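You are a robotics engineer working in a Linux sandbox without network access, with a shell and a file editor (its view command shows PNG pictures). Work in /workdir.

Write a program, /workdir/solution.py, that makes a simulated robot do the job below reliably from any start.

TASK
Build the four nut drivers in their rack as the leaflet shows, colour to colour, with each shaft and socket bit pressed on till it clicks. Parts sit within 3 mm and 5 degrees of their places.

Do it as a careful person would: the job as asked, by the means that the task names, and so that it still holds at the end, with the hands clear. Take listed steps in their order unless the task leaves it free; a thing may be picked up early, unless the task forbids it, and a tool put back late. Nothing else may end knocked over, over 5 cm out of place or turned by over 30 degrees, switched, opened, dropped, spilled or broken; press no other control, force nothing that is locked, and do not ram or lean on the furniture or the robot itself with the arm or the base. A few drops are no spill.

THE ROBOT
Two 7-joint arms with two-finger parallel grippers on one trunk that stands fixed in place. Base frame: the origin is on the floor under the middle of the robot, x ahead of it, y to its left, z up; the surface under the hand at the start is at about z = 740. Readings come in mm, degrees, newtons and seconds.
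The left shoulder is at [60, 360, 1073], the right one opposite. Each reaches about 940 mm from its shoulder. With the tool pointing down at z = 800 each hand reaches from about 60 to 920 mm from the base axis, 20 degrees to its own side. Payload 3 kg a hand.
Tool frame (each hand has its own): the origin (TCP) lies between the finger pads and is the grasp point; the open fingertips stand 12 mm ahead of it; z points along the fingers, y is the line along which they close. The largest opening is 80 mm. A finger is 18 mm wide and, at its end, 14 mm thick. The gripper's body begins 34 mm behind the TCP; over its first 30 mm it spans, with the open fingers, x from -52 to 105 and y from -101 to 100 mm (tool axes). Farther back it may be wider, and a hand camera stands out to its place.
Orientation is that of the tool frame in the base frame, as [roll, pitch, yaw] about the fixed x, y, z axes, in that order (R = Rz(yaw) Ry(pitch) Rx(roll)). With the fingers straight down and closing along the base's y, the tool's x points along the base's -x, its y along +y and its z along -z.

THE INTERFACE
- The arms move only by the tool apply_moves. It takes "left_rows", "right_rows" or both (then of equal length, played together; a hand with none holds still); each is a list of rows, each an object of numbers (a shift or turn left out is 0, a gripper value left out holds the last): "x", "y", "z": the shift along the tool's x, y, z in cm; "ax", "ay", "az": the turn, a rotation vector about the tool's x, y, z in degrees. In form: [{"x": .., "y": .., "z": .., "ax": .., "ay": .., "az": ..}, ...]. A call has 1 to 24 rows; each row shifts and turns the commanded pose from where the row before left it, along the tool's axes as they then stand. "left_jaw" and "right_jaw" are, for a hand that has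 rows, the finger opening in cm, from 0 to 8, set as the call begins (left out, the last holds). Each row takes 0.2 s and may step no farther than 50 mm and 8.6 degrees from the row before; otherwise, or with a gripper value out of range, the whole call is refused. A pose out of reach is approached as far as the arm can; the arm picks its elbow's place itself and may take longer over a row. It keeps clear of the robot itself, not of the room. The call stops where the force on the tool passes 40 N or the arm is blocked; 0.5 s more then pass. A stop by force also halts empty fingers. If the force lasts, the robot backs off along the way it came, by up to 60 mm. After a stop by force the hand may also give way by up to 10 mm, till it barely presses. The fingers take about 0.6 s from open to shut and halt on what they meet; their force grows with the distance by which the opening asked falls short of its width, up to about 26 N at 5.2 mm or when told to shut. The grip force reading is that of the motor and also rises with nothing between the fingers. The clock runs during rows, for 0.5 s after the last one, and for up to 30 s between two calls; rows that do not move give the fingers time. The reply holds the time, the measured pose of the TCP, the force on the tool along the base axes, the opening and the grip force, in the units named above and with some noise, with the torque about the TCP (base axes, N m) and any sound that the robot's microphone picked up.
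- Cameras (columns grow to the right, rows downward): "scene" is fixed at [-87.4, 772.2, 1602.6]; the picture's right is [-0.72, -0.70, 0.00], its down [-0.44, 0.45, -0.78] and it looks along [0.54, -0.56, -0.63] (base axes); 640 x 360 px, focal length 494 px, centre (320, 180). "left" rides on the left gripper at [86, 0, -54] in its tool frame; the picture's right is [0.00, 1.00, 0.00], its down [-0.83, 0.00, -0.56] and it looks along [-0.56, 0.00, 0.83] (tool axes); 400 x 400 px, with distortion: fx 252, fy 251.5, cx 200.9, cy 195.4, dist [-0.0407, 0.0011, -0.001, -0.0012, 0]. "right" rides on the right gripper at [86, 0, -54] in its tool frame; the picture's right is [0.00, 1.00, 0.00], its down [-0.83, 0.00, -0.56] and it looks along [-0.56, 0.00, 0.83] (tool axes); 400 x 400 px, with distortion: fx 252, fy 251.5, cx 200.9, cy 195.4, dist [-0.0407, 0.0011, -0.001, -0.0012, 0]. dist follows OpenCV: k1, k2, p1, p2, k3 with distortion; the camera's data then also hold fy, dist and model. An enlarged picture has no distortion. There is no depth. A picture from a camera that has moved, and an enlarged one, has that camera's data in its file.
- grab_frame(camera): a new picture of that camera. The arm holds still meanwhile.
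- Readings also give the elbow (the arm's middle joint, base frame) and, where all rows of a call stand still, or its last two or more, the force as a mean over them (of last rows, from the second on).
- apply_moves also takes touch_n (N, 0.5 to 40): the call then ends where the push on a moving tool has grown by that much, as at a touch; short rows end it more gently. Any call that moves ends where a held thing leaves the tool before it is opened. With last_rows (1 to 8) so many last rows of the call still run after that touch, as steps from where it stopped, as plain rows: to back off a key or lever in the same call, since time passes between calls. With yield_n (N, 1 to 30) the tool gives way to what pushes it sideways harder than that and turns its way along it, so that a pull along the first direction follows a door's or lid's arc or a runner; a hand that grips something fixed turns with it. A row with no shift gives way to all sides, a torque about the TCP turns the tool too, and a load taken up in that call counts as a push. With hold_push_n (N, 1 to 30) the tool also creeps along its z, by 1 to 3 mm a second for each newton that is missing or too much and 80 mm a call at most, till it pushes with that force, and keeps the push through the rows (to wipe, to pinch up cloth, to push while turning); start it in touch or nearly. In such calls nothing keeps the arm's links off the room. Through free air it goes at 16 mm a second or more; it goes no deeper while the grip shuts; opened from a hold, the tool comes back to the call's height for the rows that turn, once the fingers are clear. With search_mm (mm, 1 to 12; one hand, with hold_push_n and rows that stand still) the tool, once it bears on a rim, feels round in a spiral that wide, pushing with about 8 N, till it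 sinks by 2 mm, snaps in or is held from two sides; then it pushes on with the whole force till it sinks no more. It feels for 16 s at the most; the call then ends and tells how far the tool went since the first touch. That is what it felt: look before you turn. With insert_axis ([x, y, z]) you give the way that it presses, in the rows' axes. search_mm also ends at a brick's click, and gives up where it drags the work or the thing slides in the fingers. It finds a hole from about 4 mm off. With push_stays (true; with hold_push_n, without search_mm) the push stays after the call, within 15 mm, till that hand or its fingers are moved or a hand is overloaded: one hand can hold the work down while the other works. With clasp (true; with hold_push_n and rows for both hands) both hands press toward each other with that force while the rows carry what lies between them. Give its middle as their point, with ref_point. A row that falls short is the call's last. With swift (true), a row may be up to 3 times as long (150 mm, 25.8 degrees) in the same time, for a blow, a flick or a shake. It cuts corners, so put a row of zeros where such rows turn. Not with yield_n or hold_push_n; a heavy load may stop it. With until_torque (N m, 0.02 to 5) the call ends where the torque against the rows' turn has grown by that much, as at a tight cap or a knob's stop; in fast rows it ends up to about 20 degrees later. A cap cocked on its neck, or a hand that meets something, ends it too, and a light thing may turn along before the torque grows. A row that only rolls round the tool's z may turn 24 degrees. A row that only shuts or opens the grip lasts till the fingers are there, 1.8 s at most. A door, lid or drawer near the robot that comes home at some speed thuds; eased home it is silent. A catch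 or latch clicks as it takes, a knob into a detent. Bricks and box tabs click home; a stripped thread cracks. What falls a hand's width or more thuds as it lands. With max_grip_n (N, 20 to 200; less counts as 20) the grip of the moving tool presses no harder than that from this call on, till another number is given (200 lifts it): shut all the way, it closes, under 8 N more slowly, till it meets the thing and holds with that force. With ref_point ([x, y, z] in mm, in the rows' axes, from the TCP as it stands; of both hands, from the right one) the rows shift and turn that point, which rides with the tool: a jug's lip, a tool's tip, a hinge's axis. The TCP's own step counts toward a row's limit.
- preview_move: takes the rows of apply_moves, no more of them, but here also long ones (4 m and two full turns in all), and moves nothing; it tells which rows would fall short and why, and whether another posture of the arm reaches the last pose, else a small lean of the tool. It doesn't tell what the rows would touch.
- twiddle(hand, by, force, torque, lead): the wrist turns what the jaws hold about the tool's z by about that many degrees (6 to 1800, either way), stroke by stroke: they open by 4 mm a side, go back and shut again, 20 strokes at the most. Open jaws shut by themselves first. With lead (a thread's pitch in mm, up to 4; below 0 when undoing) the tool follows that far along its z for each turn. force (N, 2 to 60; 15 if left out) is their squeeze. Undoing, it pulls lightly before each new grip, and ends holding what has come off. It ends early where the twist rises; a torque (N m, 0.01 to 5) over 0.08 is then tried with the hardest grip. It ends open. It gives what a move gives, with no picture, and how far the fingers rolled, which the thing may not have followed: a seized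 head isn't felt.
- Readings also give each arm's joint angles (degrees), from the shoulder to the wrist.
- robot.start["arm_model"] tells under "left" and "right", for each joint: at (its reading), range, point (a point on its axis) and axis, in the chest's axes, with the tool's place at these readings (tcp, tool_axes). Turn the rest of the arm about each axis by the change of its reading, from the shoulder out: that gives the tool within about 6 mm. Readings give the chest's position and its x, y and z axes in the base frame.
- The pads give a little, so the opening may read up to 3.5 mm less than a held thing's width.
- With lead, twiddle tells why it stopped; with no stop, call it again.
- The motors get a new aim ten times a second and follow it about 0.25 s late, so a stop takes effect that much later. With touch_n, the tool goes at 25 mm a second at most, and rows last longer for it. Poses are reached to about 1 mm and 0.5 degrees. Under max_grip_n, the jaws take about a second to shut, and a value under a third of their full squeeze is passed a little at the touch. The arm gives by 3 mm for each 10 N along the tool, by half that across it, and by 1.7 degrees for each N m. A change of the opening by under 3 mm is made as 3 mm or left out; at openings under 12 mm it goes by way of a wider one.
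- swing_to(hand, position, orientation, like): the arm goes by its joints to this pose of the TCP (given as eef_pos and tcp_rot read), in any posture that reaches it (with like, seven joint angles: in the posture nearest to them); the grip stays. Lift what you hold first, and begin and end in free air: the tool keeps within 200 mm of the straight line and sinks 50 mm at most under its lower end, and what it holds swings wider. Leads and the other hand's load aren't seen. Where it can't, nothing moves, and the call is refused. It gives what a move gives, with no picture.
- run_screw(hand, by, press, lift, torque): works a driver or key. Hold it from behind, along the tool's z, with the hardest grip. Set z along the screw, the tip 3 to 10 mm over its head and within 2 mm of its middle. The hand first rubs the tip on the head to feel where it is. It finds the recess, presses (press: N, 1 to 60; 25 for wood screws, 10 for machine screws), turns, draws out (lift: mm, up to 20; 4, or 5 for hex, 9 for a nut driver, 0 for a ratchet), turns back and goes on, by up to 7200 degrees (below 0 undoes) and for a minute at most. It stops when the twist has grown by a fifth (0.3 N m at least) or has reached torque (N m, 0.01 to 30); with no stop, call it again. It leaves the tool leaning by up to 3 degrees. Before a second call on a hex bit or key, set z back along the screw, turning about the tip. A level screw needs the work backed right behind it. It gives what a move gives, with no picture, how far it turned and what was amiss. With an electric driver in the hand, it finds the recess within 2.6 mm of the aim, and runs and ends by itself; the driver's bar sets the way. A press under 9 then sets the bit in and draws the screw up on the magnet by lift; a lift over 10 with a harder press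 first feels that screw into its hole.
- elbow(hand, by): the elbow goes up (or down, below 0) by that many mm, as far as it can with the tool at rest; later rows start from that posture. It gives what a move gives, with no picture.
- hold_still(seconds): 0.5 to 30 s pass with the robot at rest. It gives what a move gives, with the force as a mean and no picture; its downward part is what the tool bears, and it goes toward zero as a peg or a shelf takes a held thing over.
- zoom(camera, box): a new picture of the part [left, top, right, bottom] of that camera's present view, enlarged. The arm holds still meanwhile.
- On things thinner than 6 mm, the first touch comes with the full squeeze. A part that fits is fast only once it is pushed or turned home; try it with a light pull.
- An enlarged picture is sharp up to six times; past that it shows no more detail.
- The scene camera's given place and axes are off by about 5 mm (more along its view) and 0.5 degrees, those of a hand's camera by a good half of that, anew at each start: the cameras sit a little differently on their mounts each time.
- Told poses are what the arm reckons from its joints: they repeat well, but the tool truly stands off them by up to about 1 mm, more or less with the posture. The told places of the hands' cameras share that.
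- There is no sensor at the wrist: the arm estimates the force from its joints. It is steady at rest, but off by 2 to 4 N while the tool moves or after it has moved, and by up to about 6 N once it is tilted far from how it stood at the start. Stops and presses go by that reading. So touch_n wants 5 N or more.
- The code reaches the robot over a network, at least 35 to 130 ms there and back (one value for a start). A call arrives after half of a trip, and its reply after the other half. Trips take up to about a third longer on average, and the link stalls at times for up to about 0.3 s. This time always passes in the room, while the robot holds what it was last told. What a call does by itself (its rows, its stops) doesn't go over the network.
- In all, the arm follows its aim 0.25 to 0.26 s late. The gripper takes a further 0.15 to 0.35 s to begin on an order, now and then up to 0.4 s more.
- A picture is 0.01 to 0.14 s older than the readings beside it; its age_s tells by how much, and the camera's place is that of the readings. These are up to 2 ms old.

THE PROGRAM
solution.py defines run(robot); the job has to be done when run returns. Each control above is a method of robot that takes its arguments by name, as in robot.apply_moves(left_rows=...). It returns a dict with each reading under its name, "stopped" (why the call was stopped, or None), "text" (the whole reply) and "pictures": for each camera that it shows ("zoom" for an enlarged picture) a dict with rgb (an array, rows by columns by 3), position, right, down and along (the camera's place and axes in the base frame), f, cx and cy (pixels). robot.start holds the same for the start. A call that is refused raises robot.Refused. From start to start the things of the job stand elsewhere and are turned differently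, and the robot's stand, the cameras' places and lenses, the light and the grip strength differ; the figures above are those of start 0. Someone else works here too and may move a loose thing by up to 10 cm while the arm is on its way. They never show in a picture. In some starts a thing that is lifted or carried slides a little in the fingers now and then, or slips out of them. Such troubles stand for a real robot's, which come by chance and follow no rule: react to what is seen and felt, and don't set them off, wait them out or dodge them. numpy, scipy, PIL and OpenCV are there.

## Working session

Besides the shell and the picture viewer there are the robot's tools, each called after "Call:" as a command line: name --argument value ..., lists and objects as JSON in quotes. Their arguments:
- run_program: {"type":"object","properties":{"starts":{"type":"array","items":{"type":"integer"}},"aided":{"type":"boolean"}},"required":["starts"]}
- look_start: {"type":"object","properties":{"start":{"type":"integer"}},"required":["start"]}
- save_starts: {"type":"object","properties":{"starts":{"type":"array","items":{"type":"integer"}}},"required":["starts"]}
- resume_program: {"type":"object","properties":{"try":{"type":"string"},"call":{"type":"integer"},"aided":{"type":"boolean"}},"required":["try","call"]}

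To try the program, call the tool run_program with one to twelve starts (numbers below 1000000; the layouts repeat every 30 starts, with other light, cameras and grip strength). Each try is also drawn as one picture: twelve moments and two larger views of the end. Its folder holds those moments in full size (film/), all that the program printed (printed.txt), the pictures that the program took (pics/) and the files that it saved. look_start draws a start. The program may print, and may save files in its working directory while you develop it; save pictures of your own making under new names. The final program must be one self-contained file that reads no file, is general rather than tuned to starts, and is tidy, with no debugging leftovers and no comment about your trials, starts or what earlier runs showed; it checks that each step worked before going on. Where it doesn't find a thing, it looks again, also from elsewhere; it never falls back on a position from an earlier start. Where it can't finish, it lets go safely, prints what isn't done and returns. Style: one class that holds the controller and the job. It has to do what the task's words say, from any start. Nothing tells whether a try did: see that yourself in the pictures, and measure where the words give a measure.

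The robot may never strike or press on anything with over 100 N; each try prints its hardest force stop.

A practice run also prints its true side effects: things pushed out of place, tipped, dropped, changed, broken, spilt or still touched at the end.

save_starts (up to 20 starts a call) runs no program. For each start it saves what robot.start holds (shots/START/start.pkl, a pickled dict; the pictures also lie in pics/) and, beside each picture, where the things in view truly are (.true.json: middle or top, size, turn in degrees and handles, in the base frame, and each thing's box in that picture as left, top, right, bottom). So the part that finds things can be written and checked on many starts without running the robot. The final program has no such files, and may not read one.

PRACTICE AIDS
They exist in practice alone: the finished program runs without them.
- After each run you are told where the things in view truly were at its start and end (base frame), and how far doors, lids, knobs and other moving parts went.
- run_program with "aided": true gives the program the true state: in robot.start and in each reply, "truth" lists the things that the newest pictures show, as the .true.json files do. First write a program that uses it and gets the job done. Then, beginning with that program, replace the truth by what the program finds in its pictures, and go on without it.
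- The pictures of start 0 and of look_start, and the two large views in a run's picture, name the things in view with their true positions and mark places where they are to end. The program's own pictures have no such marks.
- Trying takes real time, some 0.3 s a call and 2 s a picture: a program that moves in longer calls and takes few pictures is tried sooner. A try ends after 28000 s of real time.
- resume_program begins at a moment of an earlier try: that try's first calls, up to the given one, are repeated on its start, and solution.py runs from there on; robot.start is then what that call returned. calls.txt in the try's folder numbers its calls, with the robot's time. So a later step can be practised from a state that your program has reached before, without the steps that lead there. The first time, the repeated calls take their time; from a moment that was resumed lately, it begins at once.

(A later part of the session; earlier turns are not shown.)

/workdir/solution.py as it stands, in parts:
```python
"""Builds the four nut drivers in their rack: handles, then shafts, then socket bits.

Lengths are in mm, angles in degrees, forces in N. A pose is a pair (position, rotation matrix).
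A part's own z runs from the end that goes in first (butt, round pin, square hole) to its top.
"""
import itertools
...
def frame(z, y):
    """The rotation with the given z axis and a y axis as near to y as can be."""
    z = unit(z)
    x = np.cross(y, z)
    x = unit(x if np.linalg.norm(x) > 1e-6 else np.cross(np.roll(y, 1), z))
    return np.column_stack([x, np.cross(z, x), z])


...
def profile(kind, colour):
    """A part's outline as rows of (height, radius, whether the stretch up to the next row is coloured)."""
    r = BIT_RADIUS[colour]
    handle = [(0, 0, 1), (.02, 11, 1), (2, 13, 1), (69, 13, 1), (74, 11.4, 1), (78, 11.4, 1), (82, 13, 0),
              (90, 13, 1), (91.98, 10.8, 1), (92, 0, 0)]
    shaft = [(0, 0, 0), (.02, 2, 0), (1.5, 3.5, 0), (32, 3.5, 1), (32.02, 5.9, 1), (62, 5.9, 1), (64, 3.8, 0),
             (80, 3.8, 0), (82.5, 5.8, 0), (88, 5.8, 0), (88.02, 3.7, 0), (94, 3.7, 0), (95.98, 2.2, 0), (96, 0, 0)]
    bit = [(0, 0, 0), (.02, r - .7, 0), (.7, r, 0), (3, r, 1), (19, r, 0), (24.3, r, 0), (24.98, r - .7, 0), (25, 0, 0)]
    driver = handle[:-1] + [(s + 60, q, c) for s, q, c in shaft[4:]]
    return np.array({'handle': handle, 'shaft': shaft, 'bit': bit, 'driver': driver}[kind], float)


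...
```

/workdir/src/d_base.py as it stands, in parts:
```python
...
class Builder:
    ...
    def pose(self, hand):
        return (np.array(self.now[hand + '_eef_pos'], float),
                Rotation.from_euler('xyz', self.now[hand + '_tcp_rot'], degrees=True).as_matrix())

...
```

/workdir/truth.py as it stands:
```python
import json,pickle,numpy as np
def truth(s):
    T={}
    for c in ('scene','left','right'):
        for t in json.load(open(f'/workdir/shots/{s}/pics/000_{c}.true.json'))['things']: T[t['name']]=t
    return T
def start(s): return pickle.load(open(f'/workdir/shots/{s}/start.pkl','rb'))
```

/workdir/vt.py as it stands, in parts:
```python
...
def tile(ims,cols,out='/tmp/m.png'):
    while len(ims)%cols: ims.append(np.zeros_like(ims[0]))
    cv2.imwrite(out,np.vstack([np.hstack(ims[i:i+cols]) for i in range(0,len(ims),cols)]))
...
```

View /workdir/start0/pics/000_scene.png

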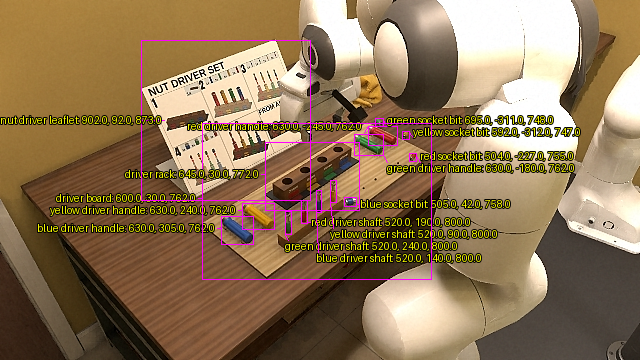

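View /workdir/start0/pics/000_left.png

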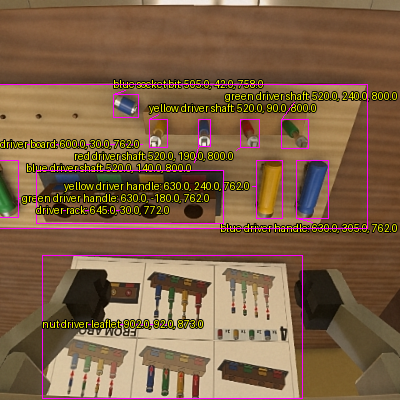

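```bash
cd /workdir; for f in old/e4.py old/e5.py old/e6.py old/e7.py old/ho.py; do echo "=== $f"; cat $f; done; cat lib0.py | head -80
```

```text
=== old/e4.py
def run(robot):
    d=Dev1(robot); Z=np.array([0,0,1.])
    d.grip('right',45); d.grip('left',45)
    d.move('right',[630,-245,850],DOWN); d.move('right',[630,-245,765],DOWN,step=25)
    d.grip('right',0)
    d.move('right',[630,-245,900],DOWN)
    def hand(P,off,el=0,rise=60):
        el=np.radians(el); zA=np.array([0,np.cos(el),-np.sin(el)]); u=np.array([0,np.sin(el),np.cos(el)])
        RA=np.column_stack([-u,np.cross(zA,-u),zA]); RB=frame(-u,zA)
        return RA,RB,u,zA
    P=np.array([550,0,940.])
    RA,RB,u,zA=hand(P,0)
    d.go('left',P+u*130,RB)
    d.go('right',P-zA*3,RA)
    d.grab('left','a0'); d.grab('scene','a1')
    d.move('left',P+u*36,RB,step=20)
    d.grip('left',0)
    d.grab('left','a2'); d.grab('scene','a3')
    d.grip('right',45)
    d.move('right',P-zA*120,RA)
    d.go('left',[645,120,900],DOWN)
    d.move('left',[645,120,882],DOWN)
    r=d.move('left',[645,120,830],DOWN,touch_n=10); d.show(r,'left')
    d.grip('left',45)
    d.move('left',[645,120,940],DOWN)
    d.lookat('left',[645,120,847],[0.02,0,-1],130)
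    d.zoomat('left',[645,120,847],18,'b0')
    d.grip('left',25)
    d.move('left',[520,190,900],DOWN)
    d.move('left',[520,190,816],DOWN,step=25)
    d.grip('left',0)
    d.move('left',[520,190,925],DOWN,step=25)
    d.move('left',[645,120,920],DOWN); d.move('left',[645,120,920],DOWN)
    d.grab('left','b1')
    for z in list(range(914,890,-4))+list(range(890,868,-1)):
        r=d.move('left',[645,120,z],DOWN,pad=2,quiet=True); d.show(r,'left')
        if r['left_contact_force'][2]>32: break
    d.grip('left',25)
    d.move('left',[645,120,980],DOWN)
    d.grab('left','b2')
=== old/e5.py
def run(robot):
    d=Dev1(robot); Z=np.array([0,0,1.])
    def say(r): print('  >',r['t'],r['left_eef_pos'],r['left_tcp_rot'],r['left_contact_force'],r.get('left_mean force'),r['left_width'],r['stopped'],{k:v for k,v in r.items() if not k.startswith(('left_','right_','chest','t','pictures','stopped','left joints'))})
    d.move('left',[645,120,885],DOWN)
    d.lookat('right',[645,120,810],[0.4,0.87,-0.42],300,yax=[-0.87,0.4,0])
    d.zoomat('right',[645,120,815],40,'a0')
    d.zoomat('left',[645,120,815],40,'a1')
    d.move('left',[645,120,879],DOWN)
    r=d.upd(robot.apply_moves(left_rows=[{'x':0}]*3,hold_push_n=12,search_mm=5)); say(r); print(r['text'])
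    r=d.move('left',np.array(r['left_eef_pos'])-[0,0,45],touch_n=10,step=10); say(r)
    d.grip('left',45)
    d.move('left',[645,120,940],DOWN)
    d.lookat('left',[645,120,847],[0.02,0,-1],130)
    d.zoomat('left',[645,120,847],18,'b0')
    d.zoomat('right',[645,120,825],40,'b1')
    d.grip('left',25)
    d.move('left',[520,190,900],DOWN)
    d.move('left',[520,190,816],DOWN,step=25)
    d.grip('left',0)
    d.move('left',[520,190,925],DOWN,step=25)
    d.move('left',[645,120,916],DOWN); d.move('left',[645,120,916],DOWN)
    d.zoomat('right',[645,120,870],45,'b2')
    d.zoomat('left',[645,120,870],45,'b3')
    for z in list(range(912,890,-3))+list(range(890,866,-1)):
        r=d.move('left',[645,120,z],DOWN,pad=2,quiet=True); say(r)
        if r['left_contact_force'][2]>28: break
    d.grip('left',25)
    d.move('left',[645,120,980],DOWN)
    d.zoomat('right',[645,120,870],55,'b4')
=== old/e6.py
def run(robot):
    d=Dev1(robot); Z=np.array([0,0,1.])
    import json
    log={}
    def zz(h,P,half,name):
        d.upd(robot.apply_moves(**{h+'_rows':[{'x':0}]}))
        d.zoomat(h,P,half,name); p,R=d.pose(h); log[name]=dict(p=p.tolist(),R=R.tolist(),w=d.last[h+'_width'])
    h='left'
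    d.move('right',[420,-420,1050],DOWN)
    # calibration on the drive tops
    k=0
    for yaw,tilt,dz in ((0,0,25),(0,0,120),(85,0,25),(-90,0,25),(-180,0,25),(-180,0,120),(0,30,30),(0,-20,30)):
        R=rot(Z,yaw)@rot([0,1,0],tilt)@DOWN
        P=np.array([520,140,848.]); d.go(h,P-R[:,2]*dz,R)
        zz(h,P,12,'cal%d'%k); k+=1
    d.go(h,[520,140,950],DOWN)
    for w in (80,40,14):
        d.grip(h,w); p,R=d.pose(h)
        for s in (-1,1): zz(h,p+R@[0,s*(w/2+6),0],17,'pad%d_%d'%(w,s))
    d.grip(h,80)
    for n,P,half,dist in (('rackL',[645,130,795],50,220),('rackR',[645,-60,795],50,220),('hole',[645,126,795],17,160),('standL',[520,240,784],40,200),('standR',[520,90,784],40,200),
                     ('handle',[630,240,762],52,260),('butt',[592,240,762],18,260),('collar',[662,240,762],18,260),('peg',[520,-30,752],50,220)):
        d.lookat(h,P,[0.001,0,-1],dist); zz(h,P,half,n)
    d.move(h,[520,140,1050],DOWN)
    d.lookat(h,[600,30,760],[0.001,0,-1],420); d.grab(h,'all'); p,R=d.pose(h); log['all']=dict(p=p.tolist(),R=R.tolist(),w=80)
    d.go(h,[450,300,1000],DOWN)
    d.lookat(h,[520,240,815],[0.0,-1,-0.3],200,yax=[1,0,0]); zz(h,[520,240,815],38,'shaft'); zz(h,[520,240,838],14,'drive')
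    d.go(h,[450,350,1050],DOWN)
    h='right'
    for c,P in (('red',[504,-227,755]),('yellow',[592,-312,747]),('green',[695,-311,748]),('blue',[505,42,758])):
        d.lookat(h,P,[0.001,0,-1],200); zz(h,P,18,c)
    json.dump(log,open('log.json','w'))
=== old/e7.py
def run(robot):
    d=Dev1(robot); Z=np.array([0,0,1.])
    def say(r): print('  >',r['t'],r['left_eef_pos'],r['left_tcp_rot'],r['left_contact_force'],r['left_width'],r['stopped'],{k:v for k,v in r.items() if not k.startswith(('left_','right_','chest','t','pictures','stopped','left joints'))})
    def fine(h,p,R):
        for i in range(5):
            d.move(h,p,R,quiet=True)
            if np.linalg.norm((d.pose(h)[0]-p)[:2])<0.35: break
        print('fine',i,d.pose(h)[0]-p)
    H=np.array([644.9,125.7,0])
    fine('left',H+Z*882,DOWN)
    r=d.move('left',H+Z*835,DOWN,touch_n=10,step=10); say(r)
    d.grip('left',45)
    d.move('left',H+Z*940,DOWN)
    d.lookat('right',H+Z*870,[0.4,0.87,-0.42],300,yax=[-0.87,0.4,0])
    d.grip('left',25)
    d.move('left',[520,190,900],DOWN)
    fine('left',np.array([520,189.8,816]),DOWN)
    d.grip('left',0)
    d.move('left',[520,190,935],DOWN,step=25)
    d.move('left',H+Z*935,DOWN)
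    fine('left',H+Z*922,DOWN)
    d.zoomat('right',H+Z*870,45,'b2')
    d.zoomat('left',H+Z*870,45,'b3')
    for z in list(range(918,896,-4))+list(range(896,876,-1)):
        r=d.move('left',H+Z*z,DOWN,pad=2,quiet=True); say(r)
        if r['left_contact_force'][2]>28: break
    d.zoomat('right',H+Z*870,45,'b4')
    r=d.move('left',H+Z*895,DOWN); say(r)
    d.zoomat('right',H+Z*870,45,'b5')
    r=d.move('left',H+Z*880,DOWN,touch_n=8); say(r)
    d.grip('left',25)
    d.move('left',H+Z*1000,DOWN)
    d.zoomat('right',H+Z*885,55,'b6')
=== old/ho.py
from truth import *
from kin import *
np.set_printoptions(precision=0,suppress=True,linewidth=170)
st=start(0); arms={h:Arm(st,h) for h in ('left','right')}
def unit(v): return v/np.linalg.norm(v,axis=-1,keepdims=True)
def solve(h,p,R):
    a=arms[h]; best=None
    for j7 in (-150,-45,60):
        q0=np.tile(a.at,(len(p),1)); q0[:,6]=np.radians(j7)
        q,e=a.ik(p,R,q0,a.at,1.0)
        m=np.degrees(np.minimum(q-a.lim[:,0],a.lim[:,1]-q)).min(1); m[e>0.003]=-1
        if best is None: best=[q,m]
        else:
            k=m>best[1]; best[0][k]=q[k]; best[1][k]=m[k]
    return best
for A,B,sg in (('right','left',1),('left','right',-1)):
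  for P in ([450,0,930],[550,0,980]):
    C=[]
    for az in (0,30,60,90):
        for el in (0,20,45):
            C.append((az,el))
    C=np.array(C); az,el=np.radians(C.T)
    zA=np.stack([np.cos(az)*np.cos(el),sg*np.sin(az)*np.cos(el),-np.sin(el)],1)
    u=np.stack([np.cos(az)*np.sin(el),sg*np.sin(az)*np.sin(el),np.cos(el)],1)
    p=np.tile(np.array(P,float),(len(C),1))
    out=[]
    for cam in (-1,1):
        RA=np.stack([cam*u,np.cross(zA,cam*u),zA],2); out.append(solve(A,p,RA))
    for s in (1,-1):
        RB=np.stack([np.cross(s*zA,-u),s*zA,-u],2); out.append(solve(B,p+u*24,RB))
    print(A,P)
    for i,c in enumerate(C): print(c,' A camdown',np.degrees(out[0][0][i]),int(out[0][1][i]),'| up',int(out[1][1][i]),'| B',np.degrees(out[2][0][i]),int(out[2][1][i]),int(out[3][1][i]))
import numpy as np, json
from PIL import Image
from scipy.spatial.transform import Rotation as Rot
def unit(v):
    v=np.asarray(v,float); return v/np.linalg.norm(v)
def frame(z,y):
    z=unit(z); y=np.asarray(y,float); y=unit(y-z*(y@z)); return np.column_stack([np.cross(y,z),y,z])
def rot(ax,deg): return Rot.from_rotvec(unit(ax)*np.radians(deg)).as_matrix()
DOWN=frame([0,0,-1],[0,1,0])
CAM_P=np.array([86,0,-54.]); CAM_A=unit([-0.5614,0,0.8275])
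class Dev:
    def __init__(s,robot):
        s.r=robot; s.last=dict(robot.start); s.n=0
    def pose(s,h):
        return np.array(s.last[h+'_eef_pos'],float), Rot.from_euler('xyz',s.last[h+'_tcp_rot'],degrees=True).as_matrix()
    def upd(s,r):
        s.last.update({k:v for k,v in r.items() if k!='pictures'}); return r
    def rows(s,p0,R0,p,R,step=45,turn=8):
        rv=Rot.from_matrix(R0.T@R).as_rotvec(degrees=True)
        n=max(1,int(np.ceil(max(np.linalg.norm(p-p0)/step,np.linalg.norm(rv)/turn))))
        out=[];Rc=R0
        for i in range(n):
            d=Rc.T@(p-p0)/n/10
            out.append(dict(x=d[0],y=d[1],z=d[2],ax=rv[0]/n,ay=rv[1]/n,az=rv[2]/n))
            Rc=Rc@Rot.from_rotvec(rv/n,degrees=True).as_matrix()
        return [{k:float(v) for k,v in r.items()} for r in out]
    def move(s,h,p,R=None,step=45,turn=8,jaw=None,pad=0,quiet=False,**kw):
        p0,R0=s.pose(h); p=np.array(p,float)
        if R is None: R=R0
        rows=s.rows(p0,R0,p,R,step,turn)+[{'x':0}]*pad
        if jaw is not None: kw[h+'_jaw']=jaw/10
        for i in range(0,len(rows),24):
            r=s.upd(s.r.apply_moves(**{h+'_rows':rows[i:i+24]},**kw))
            if r['stopped']: break
        p1,R1=s.pose(h)
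        if not quiet: print(h,'t',r['t'],'to',p.round(1),'err',(p1-p).round(1),'rot',Rot.from_matrix(R.T@R1).as_rotvec(degrees=True).round(1),'F',r[h+'_contact_force'],'w',r[h+'_width'],'J',r[h+'_joint angles'],r['stopped'],list(r.get('pictures',{})))
        return r
    def grip(s,h,w,**kw):
        r=s.upd(s.r.apply_moves(**{h+'_rows':[{'x':0}],h+'_jaw':w/10},**kw))
        print('grip',h,w,r[h+'_width'],r[h+'_gripper_force'],r[h+'_contact_force'],r['t'])
        return r
    def camframe(s,h):
        p,R=s.pose(h)
        return p+R@CAM_P,R@np.array([0,1,0.]),R@np.array([-0.8275,0,-0.5614]),R@CAM_A
    def save(s,p,name):
        Image.fromarray(p['rgb']).save(name+'.png')
        json.dump({k:(v.tolist() if hasattr(v,'tolist') else v) for k,v in p.items() if k!='rgb'},open(name+'.json','w'))
    def grab(s,c,name):
        p=s.r.grab_frame(camera=c)['pictures'][c]; s.save(p,name); return p
    def zoomat(s,c,P,half,name):
        if c=='scene':
            q=s.r.start['pictures']['scene']; o,r,d,a=q['position'],q['right'],q['down'],q['along']; f,cx,cy=q['f'],320,180;W,H=640,360
        else:
            o,r,d,a=s.camframe(c); f,cx,cy=252,200,198;W,H=400,400
        v=np.array(P,float)-o; z=v@a
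        u,w=cx+f*(v@r)/z,cy+f*(v@d)/z; k=f*half/z
        box=[max(0,u-k),max(0,w-k),min(W,u+k),min(H,w+k)]
        res=s.r.zoom(camera=c,box=[int(round(b)) for b in box]); p=res['pictures']['zoom']; s.save(p,name); return p
    def lookat(s,h,P,dirn,dist,yax=(0,1,0),**kw):
        dirn=unit(dirn); C=frame(dirn,yax)
        Rc=frame(CAM_A,[0,1,0]); R=C@Rc.T
        p=np.array(P,float)-dirn*dist-R@CAM_P
        return s.move(h,p,R,**kw)
```

```bash
cd /workdir; python - <<'E'
from truth import *
np.set_printoptions(precision=0,suppress=True,linewidth=200)
for s in range(30):
    T=truth(s); st=start(s)
    b=T.get('driver board'); r=T['driver rack']['centre'] if 'driver rack' in T else None
    c=np.array(b['centre']) if b else np.array(r)-(45,0,0)
    L=T.get('nut driver leaflet')
    print(s,c[:2],'leaf',np.array(L['centre'][:2])-c[:2] if L else None, L['yaw'] if L else None,[ (k[0],(np.array(v['centre'])-(c[0],c[1],0)).astype(int).tolist(),v['tilt']) for k,v in T.items() if 'bit' in k], np.array(st['left_eef_pos']),np.array(st['right_eef_pos']), [k for k in T if not any(w in k for w in ('bit','handle','shaft','board','rack','leaflet'))])
E
```

```text
0 [600.  30.] leaf [302.  62.] -93.0 [('r', [-96, -257, 755], 90), ('y', [-8, -342, 747], 90), ('g', [95, -341, 748], 90), ('b', [-95, 12, 758], 90)] [ 510.  138. 1026.] [ 515. -247. 1069.] []
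1 [600.  30.] leaf [284.  53.] -95.0 [('r', [-44, 88, 755], 90), ('y', [-33, -80, 756], 90), ('g', [-134, 213, 748], 90), ('b', [105, -205, 758], 90)] [ 571.  288. 1076.] [ 560.  -96. 1024.] []
2 [450.  30.] leaf [303.  65.] -77.0 [('r', [-5, 171, 755], 90), ('y', [110, 2, 756], 90), ('g', [-150, 133, 748], 90), ('b', [-39, 159, 758], 90)] [ 552.  416. 1062.] [ 529. -151. 1044.] ['yellow t-shirt']
3 [500. -70.] leaf [246.   9.] -87.0 [('r', [-157, 63, 746], 90), ('y', [-102, -239, 756], 90), ('g', [-30, -61, 757], 90), ('b', [-137, -65, 749], 90)] [ 680.  138. 1036.] [ 534. -293. 1002.] ['yellow t-shirt']
4 [450.  30.] leaf [308.  60.] -75.0 [('r', [90, 168, 755], 90), ('y', [-103, -279, 756], 90), ('g', [-77, -242, 757], 90), ('b', [-77, 24, 758], 90)] [ 500.  152. 1059.] [ 610. -329. 1025.] ['yellow t-shirt']
5 [ 550. -120.] leaf None None [('r', [-156, -52, 746], 90), ('y', [-55, -327, 751], 67), ('g', [-114, -74, 757], 90), ('b', [-103, -230, 758], 90)] [ 409.   37. 1072.] [ 529. -374. 1058.] []
6 [500. -20.] leaf [311.  -1.] -92.0 [('r', [118, 116, 755], 90), ('y', [55, -327, 751], 113), ('g', [-135, 137, 748], 90), ('b', [-47, -79, 758], 90)] [ 511.  207. 1002.] [ 660. -216. 1107.] ['yellow t-shirt']
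7 [500.  30.] leaf [295. 134.] -72.0 [('r', [-110, -166, 755], 90), ('y', [-165, 84, 747], 90), ('g', [184, -276, 748], 90), ('b', [39, -334, 749], 90)] [ 525.  164. 1057.] [ 519. -219. 1043.] ['yellow t-shirt']
8 [450. -70.] leaf [246.  96.] -91.0 [('r', [-33, -26, 755], 90), ('y', [107, -227, 756], 90), ('g', [-74, -131, 757], 90), ('b', [-175, -132, 749], 90)] [ 408.   49. 1081.] [ 444. -318. 1083.] []
9 [ 600. -120.] leaf None None [('r', [-19, -112, 755], 90), ('y', [111, -266, 756], 90), ('g', [-148, 118, 748], 90), ('b', [175, -288, 749], 90)] [ 406.   65. 1094.] [ 450. -318. 1076.] []
10 [550. -20.] leaf [292.  96.] -79.0 [('r', [-131, -14, 751], 115), ('y', [109, -140, 756], 90), ('g', [-61, -199, 757], 90), ('b', [-82, -232, 758], 90)] [ 595.  136. 1057.] [ 551. -246. 1059.] []
11 [450. -70.] leaf [276. 105.] -96.0 [('r', [117, -50, 755], 90), ('y', [-110, 108, 756], 90), ('g', [-88, -4, 757], 90), ('b', [-46, 158, 758], 90)] [ 500.  134. 1065.] [ 602. -282. 1004.] ['yellow t-shirt']
12 [600. -20.] leaf None None [('r', [115, 15, 755], 90), ('y', [-50, -159, 756], 90), ('g', [-67, -116, 757], 90), ('b', [-53, -80, 758], 90)] [ 507.  208. 1044.] [ 526. -253. 1083.] []
13 [550. -70.] leaf [273.  -7.] -93.0 [('r', [-88, -304, 755], 90), ('y', [163, -1, 747], 90), ('g', [-62, -233, 757], 90), ('b', [-65, -21, 758], 90)] [ 672.  188. 1048.] [ 573. -338. 1103.] []
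14 [450.  30.] leaf [287.  -2.] -77.0 [('r', [-157, 239, 746], 90), ('y', [-112, -156, 756], 90), ('g', [49, -170, 757], 90), ('b', [-100, -240, 758], 90)] [ 569.  279. 1007.] [ 525. -156. 1104.] []
15 [450. -20.] leaf [288. 109.] -79.0 [('r', [-154, 130, 746], 90), ('y', [-138, -159, 747], 90), ('g', [130, -163, 752], 115), ('b', [54, -361, 749], 90)] [ 631.  201. 1099.] [ 615. -279. 1015.] ['yellow t-shirt']
16 [600.  80.] leaf None None [('r', [157, 48, 746], 90), ('y', [-44, -222, 756], 90), ('g', [-154, 223, 748], 90), ('b', [-145, -270, 749], 90)] [ 457.  401. 1037.] [ 410.  -32. 1107.] []
17 [600. -70.] leaf None None [('r', [-99, -168, 755], 90), ('y', [-22, -43, 756], 90), ('g', [-28, -88, 757], 90), ('b', [131, 60, 754], 117)] [ 574.  146. 1100.] [ 535. -261. 1088.] []
18 [500. -20.] leaf [265.  37.] -82.0 [('r', [154, -373, 746], 90), ('y', [26, -336, 747], 90), ('g', [-39, -57, 757], 90), ('b', [-70, -300, 758], 90)] [ 521.  204. 1011.] [ 520. -199. 1071.] []
19 [ 500. -120.] leaf [320.  28.] -86.0 [('r', [-82, 29, 755], 90), ('y', [-129, -122, 752], 116), ('g', [114, 157, 757], 90), ('b', [112, 20, 758], 90)] [ 536.  191. 1099.] [ 569. -355. 1008.] ['yellow t-shirt']
20 [ 500. -120.] leaf [270.  94.] -85.0 [('r', [51, -366, 746], 90), ('y', [-111, 106, 756], 90), ('g', [-157, 140, 748], 90), ('b', [-134, -157, 749], 90)] [ 659.  126. 1101.] [ 542. -276. 1053.] []
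21 [450. -70.] leaf [253. 128.] -92.0 [('r', [-161, 143, 746], 90), ('y', [-160, -90, 747], 90), ('g', [-40, 38, 757], 90), ('b', [11, -164, 758], 90)] [ 570.  140. 1010.] [ 564. -300. 1026.] ['yellow t-shirt']
22 [ 550. -120.] leaf None None [('r', [-47, -290, 755], 90), ('y', [-152, -3, 747], 90), ('g', [-103, -241, 757], 90), ('b', [-131, -86, 754], 64)] [ 408.   46. 1088.] [ 521. -425. 1105.] []
23 [450. -70.] leaf None None [('r', [-103, -305, 755], 90), ('y', [54, -324, 752], 63), ('g', [-5, -336, 748], 90), ('b', [-160, 0, 749], 90)] [ 407.   58. 1093.] [ 403. -370. 1106.] []
24 [450.  80.] leaf [314.  35.] -90.0 [('r', [34, -323, 752], 120), ('y', [116, -160, 756], 90), ('g', [-112, 200, 757], 90), ('b', [-106, 1, 758], 90)] [ 456.  447. 1065.] [ 479.  -74. 1031.] []
25 [500. -20.] leaf [320.  28.] -86.0 [('r', [14, 161, 755], 90), ('y', [-172, -212, 747], 90), ('g', [-63, -165, 757], 90), ('b', [-133, 127, 749], 90)] [ 521.  137. 1024.] [ 517. -272. 1092.] []
26 [550.  30.] leaf [251.  35.] -89.0 [('r', [-155, -107, 746], 90), ('y', [-138, 54, 747], 90), ('g', [-139, 127, 752], 180), ('b', [-52, -325, 749], 90)] [ 505.  337. 1094.] [ 514. -186. 1063.] []
27 [550. -20.] leaf [308.   3.] -97.0 [('r', [-95, -359, 746], 90), ('y', [54, -359, 747], 90), ('g', [133, -37, 748], 90), ('b', [-31, 79, 758], 90)] [ 648.  214. 1072.] [ 495. -187. 1105.] []
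28 [450.  30.] leaf [321.   1.] -100.0 [('r', [86, -366, 746], 90), ('y', [-52, -333, 747], 90), ('g', [-49, -82, 757], 90), ('b', [160, -321, 749], 90)] [ 624.  303. 1070.] [ 586. -269. 1102.] ['yellow t-shirt']
29 [500. -20.] leaf [317.  25.] -104.0 [('r', [-170, -93, 746], 90), ('y', [-131, 62, 747], 90), ('g', [-107, 171, 757], 90), ('b', [173, -206, 749], 90)] [ 581.  318. 1102.] [ 619. -242. 1027.] ['yellow t-shirt']
```

```bash
cd /workdir; ls runs/00[4-9]*/ runs/01[0-3]*/ | head -150 | tr '\n' ' '; cat mont.py
```

```text
runs/004_start0/: calls.txt film film.png pics printed.txt solution.py z_board.png z_leaf.png z_leaf2.png z_leaf3.png z_left.png z_right.png  runs/005_start0/: a_leaf.json a_leaf.png a_leaf1.json a_leaf1.png a_leaf_0.json a_leaf_0.png a_leaf_1.json a_leaf_1.png a_leaf_2.json a_leaf_2.png a_leaf_3.json a_leaf_3.png a_leaf_4.json a_leaf_4.png a_leaf_5.json a_leaf_5.png b0.json b0.png b1.json b1.png b2.json b2.png b3.json b3.png b4.json b4.png b5.json b5.png c0.json c0.png c1.json c1.png c2.json c2.png c3.json c3.png c4.json c4.png c5.json c5.png c6.json c6.png calls.txt film film.png pics printed.txt solution.py  runs/006_start0/: a0.json a0.png a1.json a1.png a2.json a2.png a3.json a3.png a4.json a4.png a5.json a5.png a6.json a6.png a7.json a7.png a8.json a8.png a9.json a9.png b0.json b0.png b1.json b1.png b2.json b2.png b3.json b3.png b4.json b4.png b5.json b5.png b6.json b6.png c6.json c6.png calls.txt film film.png pics printed.txt solution.py  runs/007_start0/: a0.json a0.png a1.json a1.png a2.json a2.png a3.json a3.png b0.json b0.png calls.txt film film.png pics printed.txt solution.py  runs/008_start0/: a0.json a0.png a1.json a1.png a2.json a2.png a3.json a3.png b0.json b0.png b1.json b1.png b2.json b2.png calls.txt film film.png pics printed.txt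 solution.py  runs/009_start0/: a0.json import sys
from PIL import Image
out=sys.argv[1]; cols=int(sys.argv[2]); sc=float(sys.argv[3]); fs=sys.argv[4:]
ims=[Image.open(f).convert('RGB') for f in fs]
ims=[i.resize((int(i.width*sc),int(i.height*sc)),Image.LANCZOS) for i in ims]
w=max(i.width for i in ims);h=max(i.height for i in ims)
rows=(len(ims)+cols-1)//cols
M=Image.new('RGB',(w*cols,h*rows))
for k,i in enumerate(ims): M.paste(i,((k%cols)*w,(k//cols)*h))
M.save(out)
```

```bash
cd /workdir; D=$(dirname $(ls runs/*/peg.png | head -1)); echo $D; python mont.py /tmp/m.png 4 1 $D/{handle,butt,collar,peg,all,shaft,drive,standL,red,yellow,green,blue}.png
```

```text
runs/010_start0
```

View /tmp/m.png

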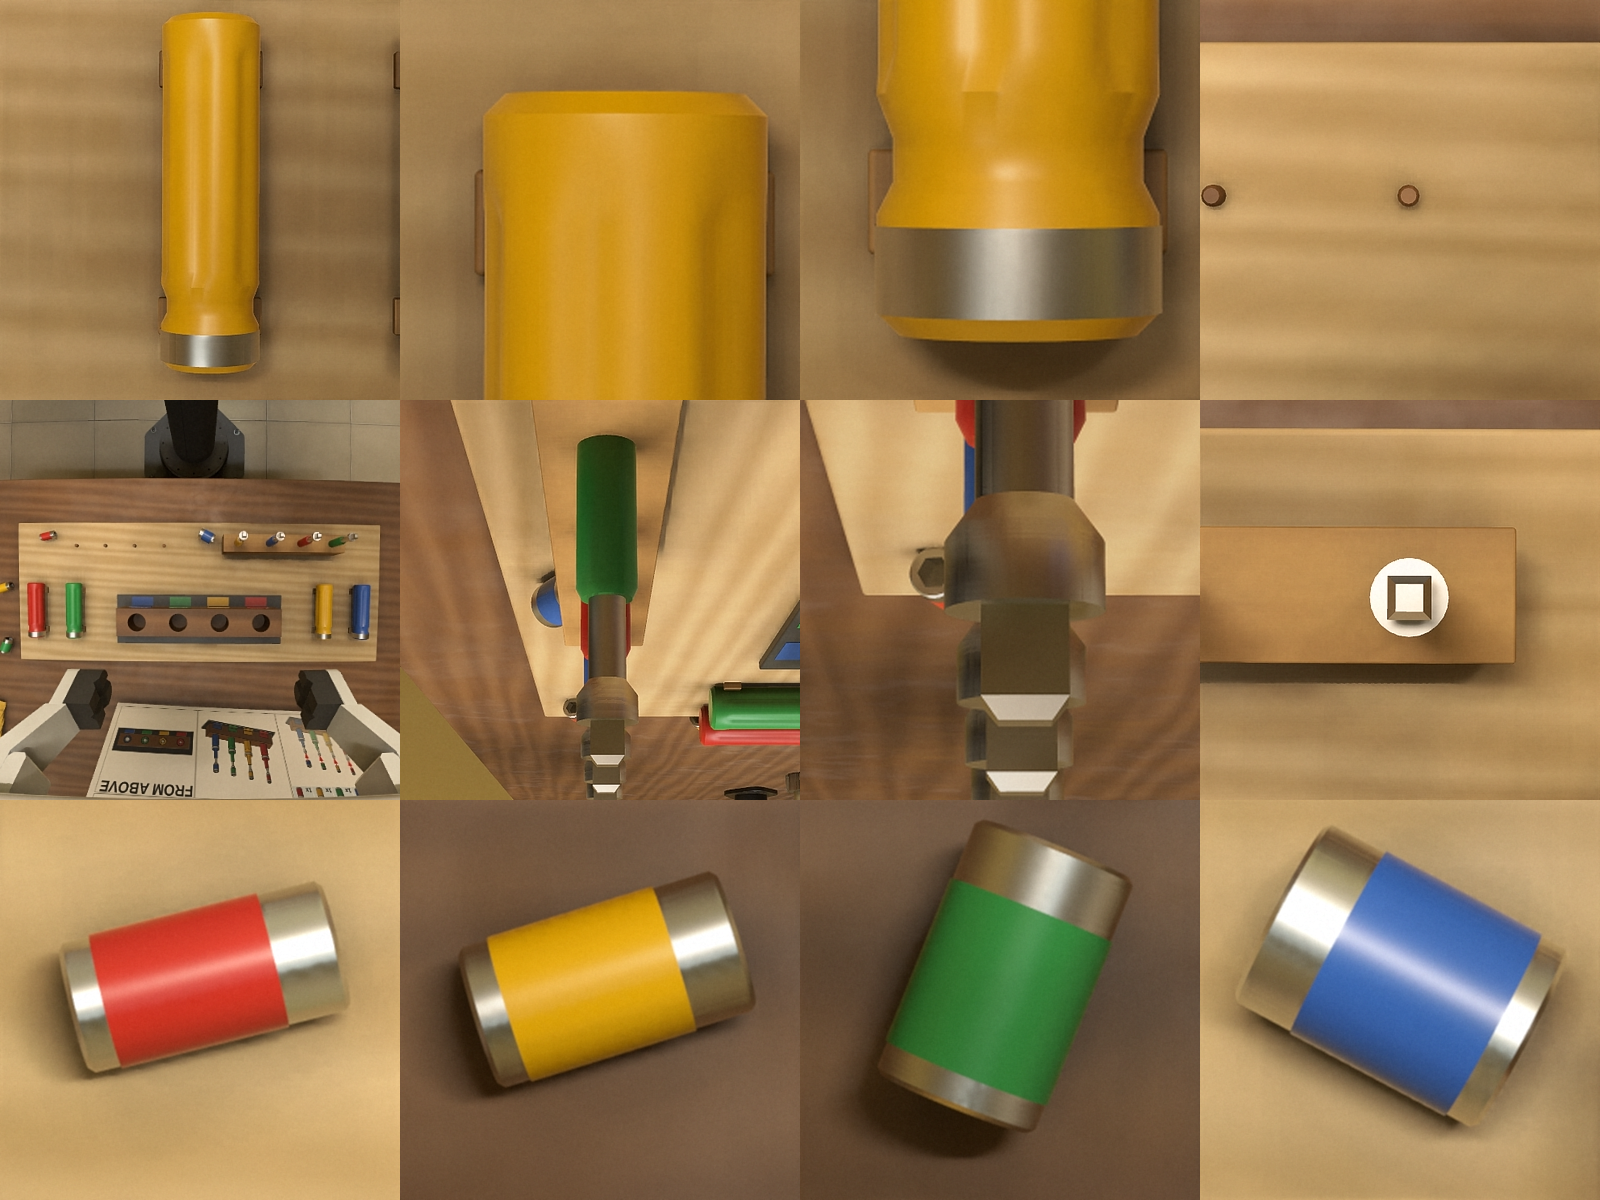

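```bash
cd /workdir; cp -r src old/src_v1; cat > src/a_geom.py <<'E'
"""Builds the four nut drivers in their rack: handles, then shafts, then socket bits.

Lengths are in mm, angles in degrees, forces in N. A pose is a pair (position, rotation matrix), or a stack of such.
A part's own z runs from its base, the end that goes in first (butt, round pin, square hole), to its top.
"""
import itertools
from types import SimpleNamespace

import cv2
import numpy as np
from scipy.spatial.transform import Rotation

EX, EY, EZ = np.eye(3)
SIDE = {'left': 1, 'right': -1}
OTHER = {'left': 'right', 'right': 'left'}
COLOURS = ('red', 'yellow', 'green', 'blue')
KINDS = ('handle', 'shaft', 'bit')

# The kit. Places are given from the middle of the board's top, or from the middle of the rack's foot.
TABLE, BOARD_TOP = 740, 749
BOARD = ((-120, -315, -9), (120, 315, 0))
CRADLE_Y = {'red': -275, 'yellow': 210, 'green': -210, 'blue': 275}
STAND_Y = {'red': 160, 'yellow': 60, 'green': 210, 'blue': 110}
HOLE_Y = {'red': 96, 'yellow': 32, 'green': -32, 'blue': -96}
HOLE_RADIUS, HOLE_FLOOR, RACK_TOP = 13.8, 13, 46
BIT_RADIUS = {'red': 6.1, 'yellow': 6.85, 'green': 7.65, 'blue': 9.1}

# Heights along each kind of part: its length, the middle of its colour, where it is gripped from the top and from the
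# side, a stretch whose looks tell its two ends apart, how far it goes in, and its base's height in a finished driver.
SIZES = {'handle': SimpleNamespace(length=92, middle=46, top_grip=81, side_grip=46, mark=(77, 88), depth=33, base=0),
         'shaft': SimpleNamespace(length=96, middle=47, top_grip=64, side_grip=39, mark=(78, 91), depth=32, base=60),
         'bit': SimpleNamespace(length=25, middle=11, top_grip=25, side_grip=1.3, mark=(-1.2, 1.5), depth=8, base=148)}


# ---------------------------------------------------------------- geometry

def unit(v):
    v = np.asarray(v, float)
    return v / np.maximum(np.linalg.norm(v, axis=-1, keepdims=True), 1e-12)


def turn(axis, degrees):
    return Rotation.from_rotvec(unit(axis) * np.asarray(degrees, float)[..., None], degrees=True).as_matrix()


def rotvec(R):
    return Rotation.from_matrix(R).as_rotvec(degrees=True)


def angle(a, b):
    return np.degrees(np.arccos(np.clip((unit(a) * unit(b)).sum(-1), -1, 1)))


def frame(z, y):
    """The rotation with the given z axis and a y axis as near to y as can be."""
    z = unit(z)
    x = unit(np.cross(y + 1e-6 * np.roll(y, 1, -1), z))
    return np.stack([x, np.cross(z, x), z], -1)


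def compose(a, b):
    return a[0] + (a[1] @ b[0][..., None])[..., 0], a[1] @ b[1]


def inverse(a):
    R = a[1].swapaxes(-1, -2)
    return -(R @ a[0][..., None])[..., 0], R


def shifted(pose, by):
    return pose[0] + by, pose[1]


def backed(pose, by):
    """A tool pose drawn back along its fingers."""
    return shifted(pose, -by * pose[1][..., 2])


def some(poses, which):
    return poses[0][which], poses[1][which]


def to_world(pose, points):
    return np.asarray(points, float) @ pose[1].T + pose[0]


def to_local(pose, points):
    return (np.asarray(points, float) - pose[0]) @ pose[1]


def circle(n):
    a = np.arange(n) * 2 * np.pi / n
    return np.column_stack([np.cos(a), np.sin(a), np.zeros(n)])


def grid(*values):
    """All combinations of the values, as one flat array for each."""
    return [a.ravel() for a in np.meshgrid(*(np.array(v, float) for v in values), indexing='ij')]


DOWN = frame(-EZ, EY)
ORIGIN = np.zeros(3), np.eye(3)


def profile(kind, colour):
    """A part's outline as rows of (height, radius, whether the stretch up to the next row is coloured)."""
    r = BIT_RADIUS[colour]
    handle = [(0, 0, 1), (.02, 11, 1), (2, 13, 1), (69, 13, 1), (74, 11.4, 1), (78, 11.4, 1), (82, 13, 0),
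              (90, 13, 1), (91.98, 10.8, 1), (92, 0, 0)]
    shaft = [(0, 0, 0), (.02, 2, 0), (1.5, 3.5, 0), (32, 3.5, 1), (32.02, 5.9, 1), (62, 5.9, 1), (64, 3.8, 0),
             (80, 3.8, 0), (82.5, 5.8, 0), (88, 5.8, 0), (88.02, 3.7, 0), (94, 3.7, 0), (95.98, 2.2, 0), (96, 0, 0)]
    bit = [(0, 0, 0), (.02, r - .7, 0), (.7, r, 0), (3, r, 1), (19, r, 0), (24.3, r, 0), (24.98, r - .7, 0), (25, 0, 0)]
    driver = handle[:-1] + [(s + 60, q, c) for s, q, c in shaft[4:]]
    return np.array({'handle': handle, 'shaft': shaft, 'bit': bit, 'driver': driver}[kind], float)


def bounds(shape):
    """The box round a turned shape, as a list of one (low corner, high corner)."""
    length, r = shape[:, :2].max(0)
    return [((-r, -r, 0), (r, r, length))]


def gripper_boxes(width):
    """The hand as boxes (low corner, high corner) in the tool frame; the first six are the fingers."""
    w = width / 2
    finger = [((-9, w, -5), (9, w + 14, 12)), ((-10, w + 7, -16), (10, w + 21, -5)), ((-10.5, w + 7, -34), (10.5, w + 27, -16))]
    boxes = [b for lo, hi in finger for b in ((lo, hi), ((lo[0], -hi[1], lo[2]), (hi[0], -lo[1], hi[2])))]
    return np.array(boxes + [((-20, -101, -60), (20, 101, -34)), ((-31, -101, -108), (31, 101, -60)),
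                             ((-52, -16, -83), (-20, 16, -47)), ((74, -14, -84), (108, 14, -52)),
                             ((30, -14, -100), (84, 14, -72)), ((-43, -88, -148), (43, 43, -108)),
                             ((-43, -43, -260), (43, 43, -148))], float)


def solids(pose, boxes):
    """Boxes in the frame of a pose as solids in the room: rows of (middle, half sizes, three axes)."""
    boxes, axes = np.asarray(boxes, float), pose[1].swapaxes(-1, -2)
    middles = boxes.mean(-2) @ axes + pose[0][..., None, :]
    rows = np.empty(middles.shape[:-1] + (5, 3))
    rows[..., 0, :], rows[..., 1, :], rows[..., 2:, :] = middles, np.ptp(boxes, axis=-2) / 2, axes[..., None, :, :]
    return rows


def rods(a, b, radius, before=0, beyond=0):
    """A square rod from each point a to its point b, as sets of one solid."""
    length = np.linalg.norm(b - a, axis=-1)[..., None, None, None]
    return solids((a, frame(b - a, EZ)), [(-radius, -radius, -before), (radius, radius, beyond)] + length * [0 * EZ, EZ])


def clearance(sets, others, enough=40):
    """How far each set of solids stays from the other solids at least; below 0 where they overlap."""
    result = np.full(len(sets), float(enough))
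    for other in others:
        outside = np.maximum(abs((sets[..., 0, :] - other[0]) @ other[2:].T) - other[1], 0)
        near = np.nonzero(np.linalg.norm(outside, axis=-1) < np.linalg.norm(sets[..., 1, :], axis=-1) + enough)
        rows = sets[near]
        # Two boxes are as far apart as their shadows on any line; face normals and edge crossings are the lines to try.
        own, its = rows[:, 2:], np.broadcast_to(other[2:], rows[:, 2:].shape)
        lines = unit(np.concatenate([own, its, np.cross(own[:, :, None], its[:, None]).reshape(-1, 9, 3) + 1e-9], 1))
        gap = (abs(lines @ (rows[:, 0] - other[0])[..., None]) - abs(lines @ own.swapaxes(1, 2)) @ rows[:, 1, :, None])[..., 0]
        np.minimum.at(result, near[0], (gap - abs(lines @ other[2:].T) @ other[1]).max(1))
    return result
E
cat > src/c_arm.py <<'E'


# ---------------------------------------------------------------- arms

def arm_chain(start, hand):
    arm, chest = start['arm_model'][hand], np.array(start['chest position'], float)
    axes = np.array(start['chest axes'], float)
    tool = Rotation.from_matrix((np.array(arm['tool_axes']) @ axes).T).as_matrix()
    joint_axes = unit(np.array(arm['axis']) @ axes)
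    return SimpleNamespace(rest=np.radians(arm['at']), limits=np.radians(arm['range']), axes=joint_axes,
                           skews=np.array([np.cross(np.eye(3), a) for a in joint_axes]),
                           points=np.array(arm['point']) @ axes + chest, tool=(np.array(arm['tcp']) @ axes + chest, tool))


def forward(chain, q):
    """Tool positions and rotations, joint points and joint axes for rows of joint angles."""
    R, t, points, axes = np.tile(np.eye(3), (len(q), 1, 1)), np.zeros((len(q), 3)), [], []
    for a, point, axis, K in zip((q - chain.rest).T[..., None, None], chain.points, chain.axes, chain.skews):
        points.append(R @ point + t)
        axes.append(R @ axis)
        R = R @ (np.eye(3) + np.sin(a) * K + (1 - np.cos(a)) * (K @ K))
        t = points[-1] - R @ point
    return R @ chain.tool[0] + t, R @ chain.tool[1], np.stack(points, 1), np.stack(axes, 1)


def solve(chain, poses, q, rounds=32):
    """Joint angles near q for a stack of poses, and how many degrees they stay off their limits (-1: out of reach)."""
    for k in range(rounds):
        at, R, points, axes = forward(chain, q)
        error = np.hstack([(poses[0] - at) / 300, np.radians(rotvec(poses[1] @ R.swapaxes(1, 2)))])
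        J = np.concatenate([np.cross(axes, at[:, None] - points) / 300, axes], 2)
        pull = (chain.rest - q) * (.5 if k < rounds - 8 else 0) * (np.arange(7) < 6)
        left = error - np.einsum('nji,nj->ni', J, pull)
        step = pull + (J @ np.linalg.solve(J.swapaxes(1, 2) @ J + 1e-3 * np.eye(6), left[..., None]))[..., 0]
        step *= np.minimum(1, .4 / np.maximum(1e-9, abs(step).max(1, keepdims=True)))
        q = np.clip(q + step, *chain.limits.T)
    margin = np.degrees(np.minimum(q - chain.limits[:, 0], chain.limits[:, 1] - q)).min(1)
    return q, np.where(np.linalg.norm(error, axis=1) < .003, margin, -1)


def postures(chain, poses):
    """The best posture for each of a stack of poses, and its margin."""
    n = len(poses[0])
    q = np.tile(chain.rest, (3 * n, 1))
    q[:, 6] = np.tile(chain.limits[6].mean() + np.radians([-105, 0, 105]), n)
    q, margin = solve(chain, some(poses, np.arange(3 * n) // 3), q)
    best = 3 * np.arange(n) + margin.reshape(-1, 3).argmax(1)
    return q[best], margin[best]


def forearms(chain, q):
    """The forearm and wrist in each posture, as sets of solids."""
    points = forward(chain, q)[2]
    return np.concatenate([rods(points[:, 3], points[:, 4], 70, 60, 60), rods(points[:, 4], points[:, 6], 55, 0, 45)], 1)
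E
python - <<'E'
import time
exec(open('/workdir/src/a_geom.py').read()); exec(open('/workdir/src/c_arm.py').read())
from truth import *
np.set_printoptions(precision=1,suppress=True,linewidth=200)
st=start(0); c=arm_chain(st,'left')
yaw,z=grid(range(0,360,15),[800,900,1000])
P=(np.array([600,100,0])+z[:,None]*EZ, turn(EZ,yaw)@DOWN)
t=time.time(); q,m=postures(c,P); print(time.time()-t,m)
S=np.concatenate([solids(P,gripper_boxes(30)),forearms(c,q)],1); print(S.shape)
O=np.concatenate([solids(ORIGIN,[((0,-1000,700),(1500,1000,740)),((620,-100,749),(660,150,795))])]*15)
t=time.time(); print(clearance(S,O),time.time()-t)
print(forward(c,q[:1])[2])
for s in (0,5,9): print(np.array(start(s)['chest position']), start(s)['chest axes'], start(s)['left_joint angles'],start(s)['right_joint angles'], start(s)['left_tcp_rot'], start(s)['arm_model']['right']['range'])
E
```

```text
0.029896020889282227 [58.4 57.6 61.4 58.4 57.6 61.4 58.4 57.6 61.4 46.3 46.8 47.4 31.3 31.8 32.4 16.3 16.8 17.4  1.3  1.8  2.4 -1.  -1.  -1.  -1.  -1.  -1.  11.7 11.2 10.6 26.7 26.2 25.6 41.7 41.2 40.6 56.7 56.2 55.6
 58.4 57.7 61.4 58.4 57.7 61.4 58.4 57.6 61.4 58.4 57.6 61.4 58.4 57.6 61.4 58.4 57.6 61.4 58.4 57.6 61.4 58.4 57.6 61.4 58.4 57.6 61.4 58.4 57.6 61.4 58.4 57.6 61.4]
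(72, 15, 5, 3)
[10.  40.  40.   3.8 40.  40.  -2.3 40.  40.  -6.9 40.  40.  -7.  40.  40.  -7.  40.  40.  -7.  40.  40.  -7.  40.  40.  -7.  40.  40.  -6.9 40.  40.  -2.3 40.  40.   3.8 40.  40.  10.  40.  40.
  3.8 40.  40.  -2.3 40.  40.  -6.9 40.  40.  -7.  40.  40.  -7.  40.  40.  -7.  40.  40.  -7.  40.  40.  -7.  40.  40.  -6.9 40.  40.  -2.3 40.  40.   3.8 40.  40. ] 0.008128643035888672
[[[  59.9  359.8 1073.1]
  [  59.9  359.8 1073.1]
  [ 219.3  293.1 1337.6]
  [ 281.3  262.6 1292.5]
  [ 522.   141.  1007.1]
  [ 522.   141.  1007.1]
  [ 600.   100.   900. ]]]
[   0.    -0.2 1073.1] [[1.0, 0.0004, 0.0], [-0.0004, 1.0, 0.0], [0.0, 0.0, 1.0]] [20.8, -4.8, 5.4, 131.1, 0.6, 53.7, 25.8] [6.4, -13.4, 7.1, 133.7, 1.9, 59.7, 12.4] [-180.0, 0.0, -179.9] [[-164.0, 164.0], [-99.0, 99.0], [-164.0, 164.0], [6.0, 174.0], [-164.0, 164.0], [-33.0, 179.0], [-209.0, 119.0]]
[   0.    0. 1073.] [[1.0, 0.0004, 0.0], [-0.0004, 1.0, 0.0], [0.0, 0.0, 1.0]] [35.1, -12.4, 7.4, 132.2, 1.8, 60.0, 41.5] [-1.4, -12.4, -0.3, 134.6, -0.1, 57.8, -1.7] [180.0, 0.1, 180.0] [[-164.0, 164.0], [-99.0, 99.0], [-164.0, 164.0], [6.0, 174.0], [-164.0, 164.0], [-33.0, 179.0], [-209.0, 119.0]]
[   0.1   -0.1 1073. ] [[1.0, 0.0004, 0.0], [-0.0004, 1.0, 0.0], [0.0, 0.0, 1.0]] [32.3, -17.2, 7.6, 133.6, 2.5, 63.5, 38.5] [1.0, -27.7, 4.7, 145.7, 2.5, 61.8, 4.0] [180.0, 0.0, -179.9] [[-164.0, 164.0], [-99.0, 99.0], [-164.0, 164.0], [6.0, 174.0], [-164.0, 164.0], [-33.0, 179.0], [-209.0, 119.0]]
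```

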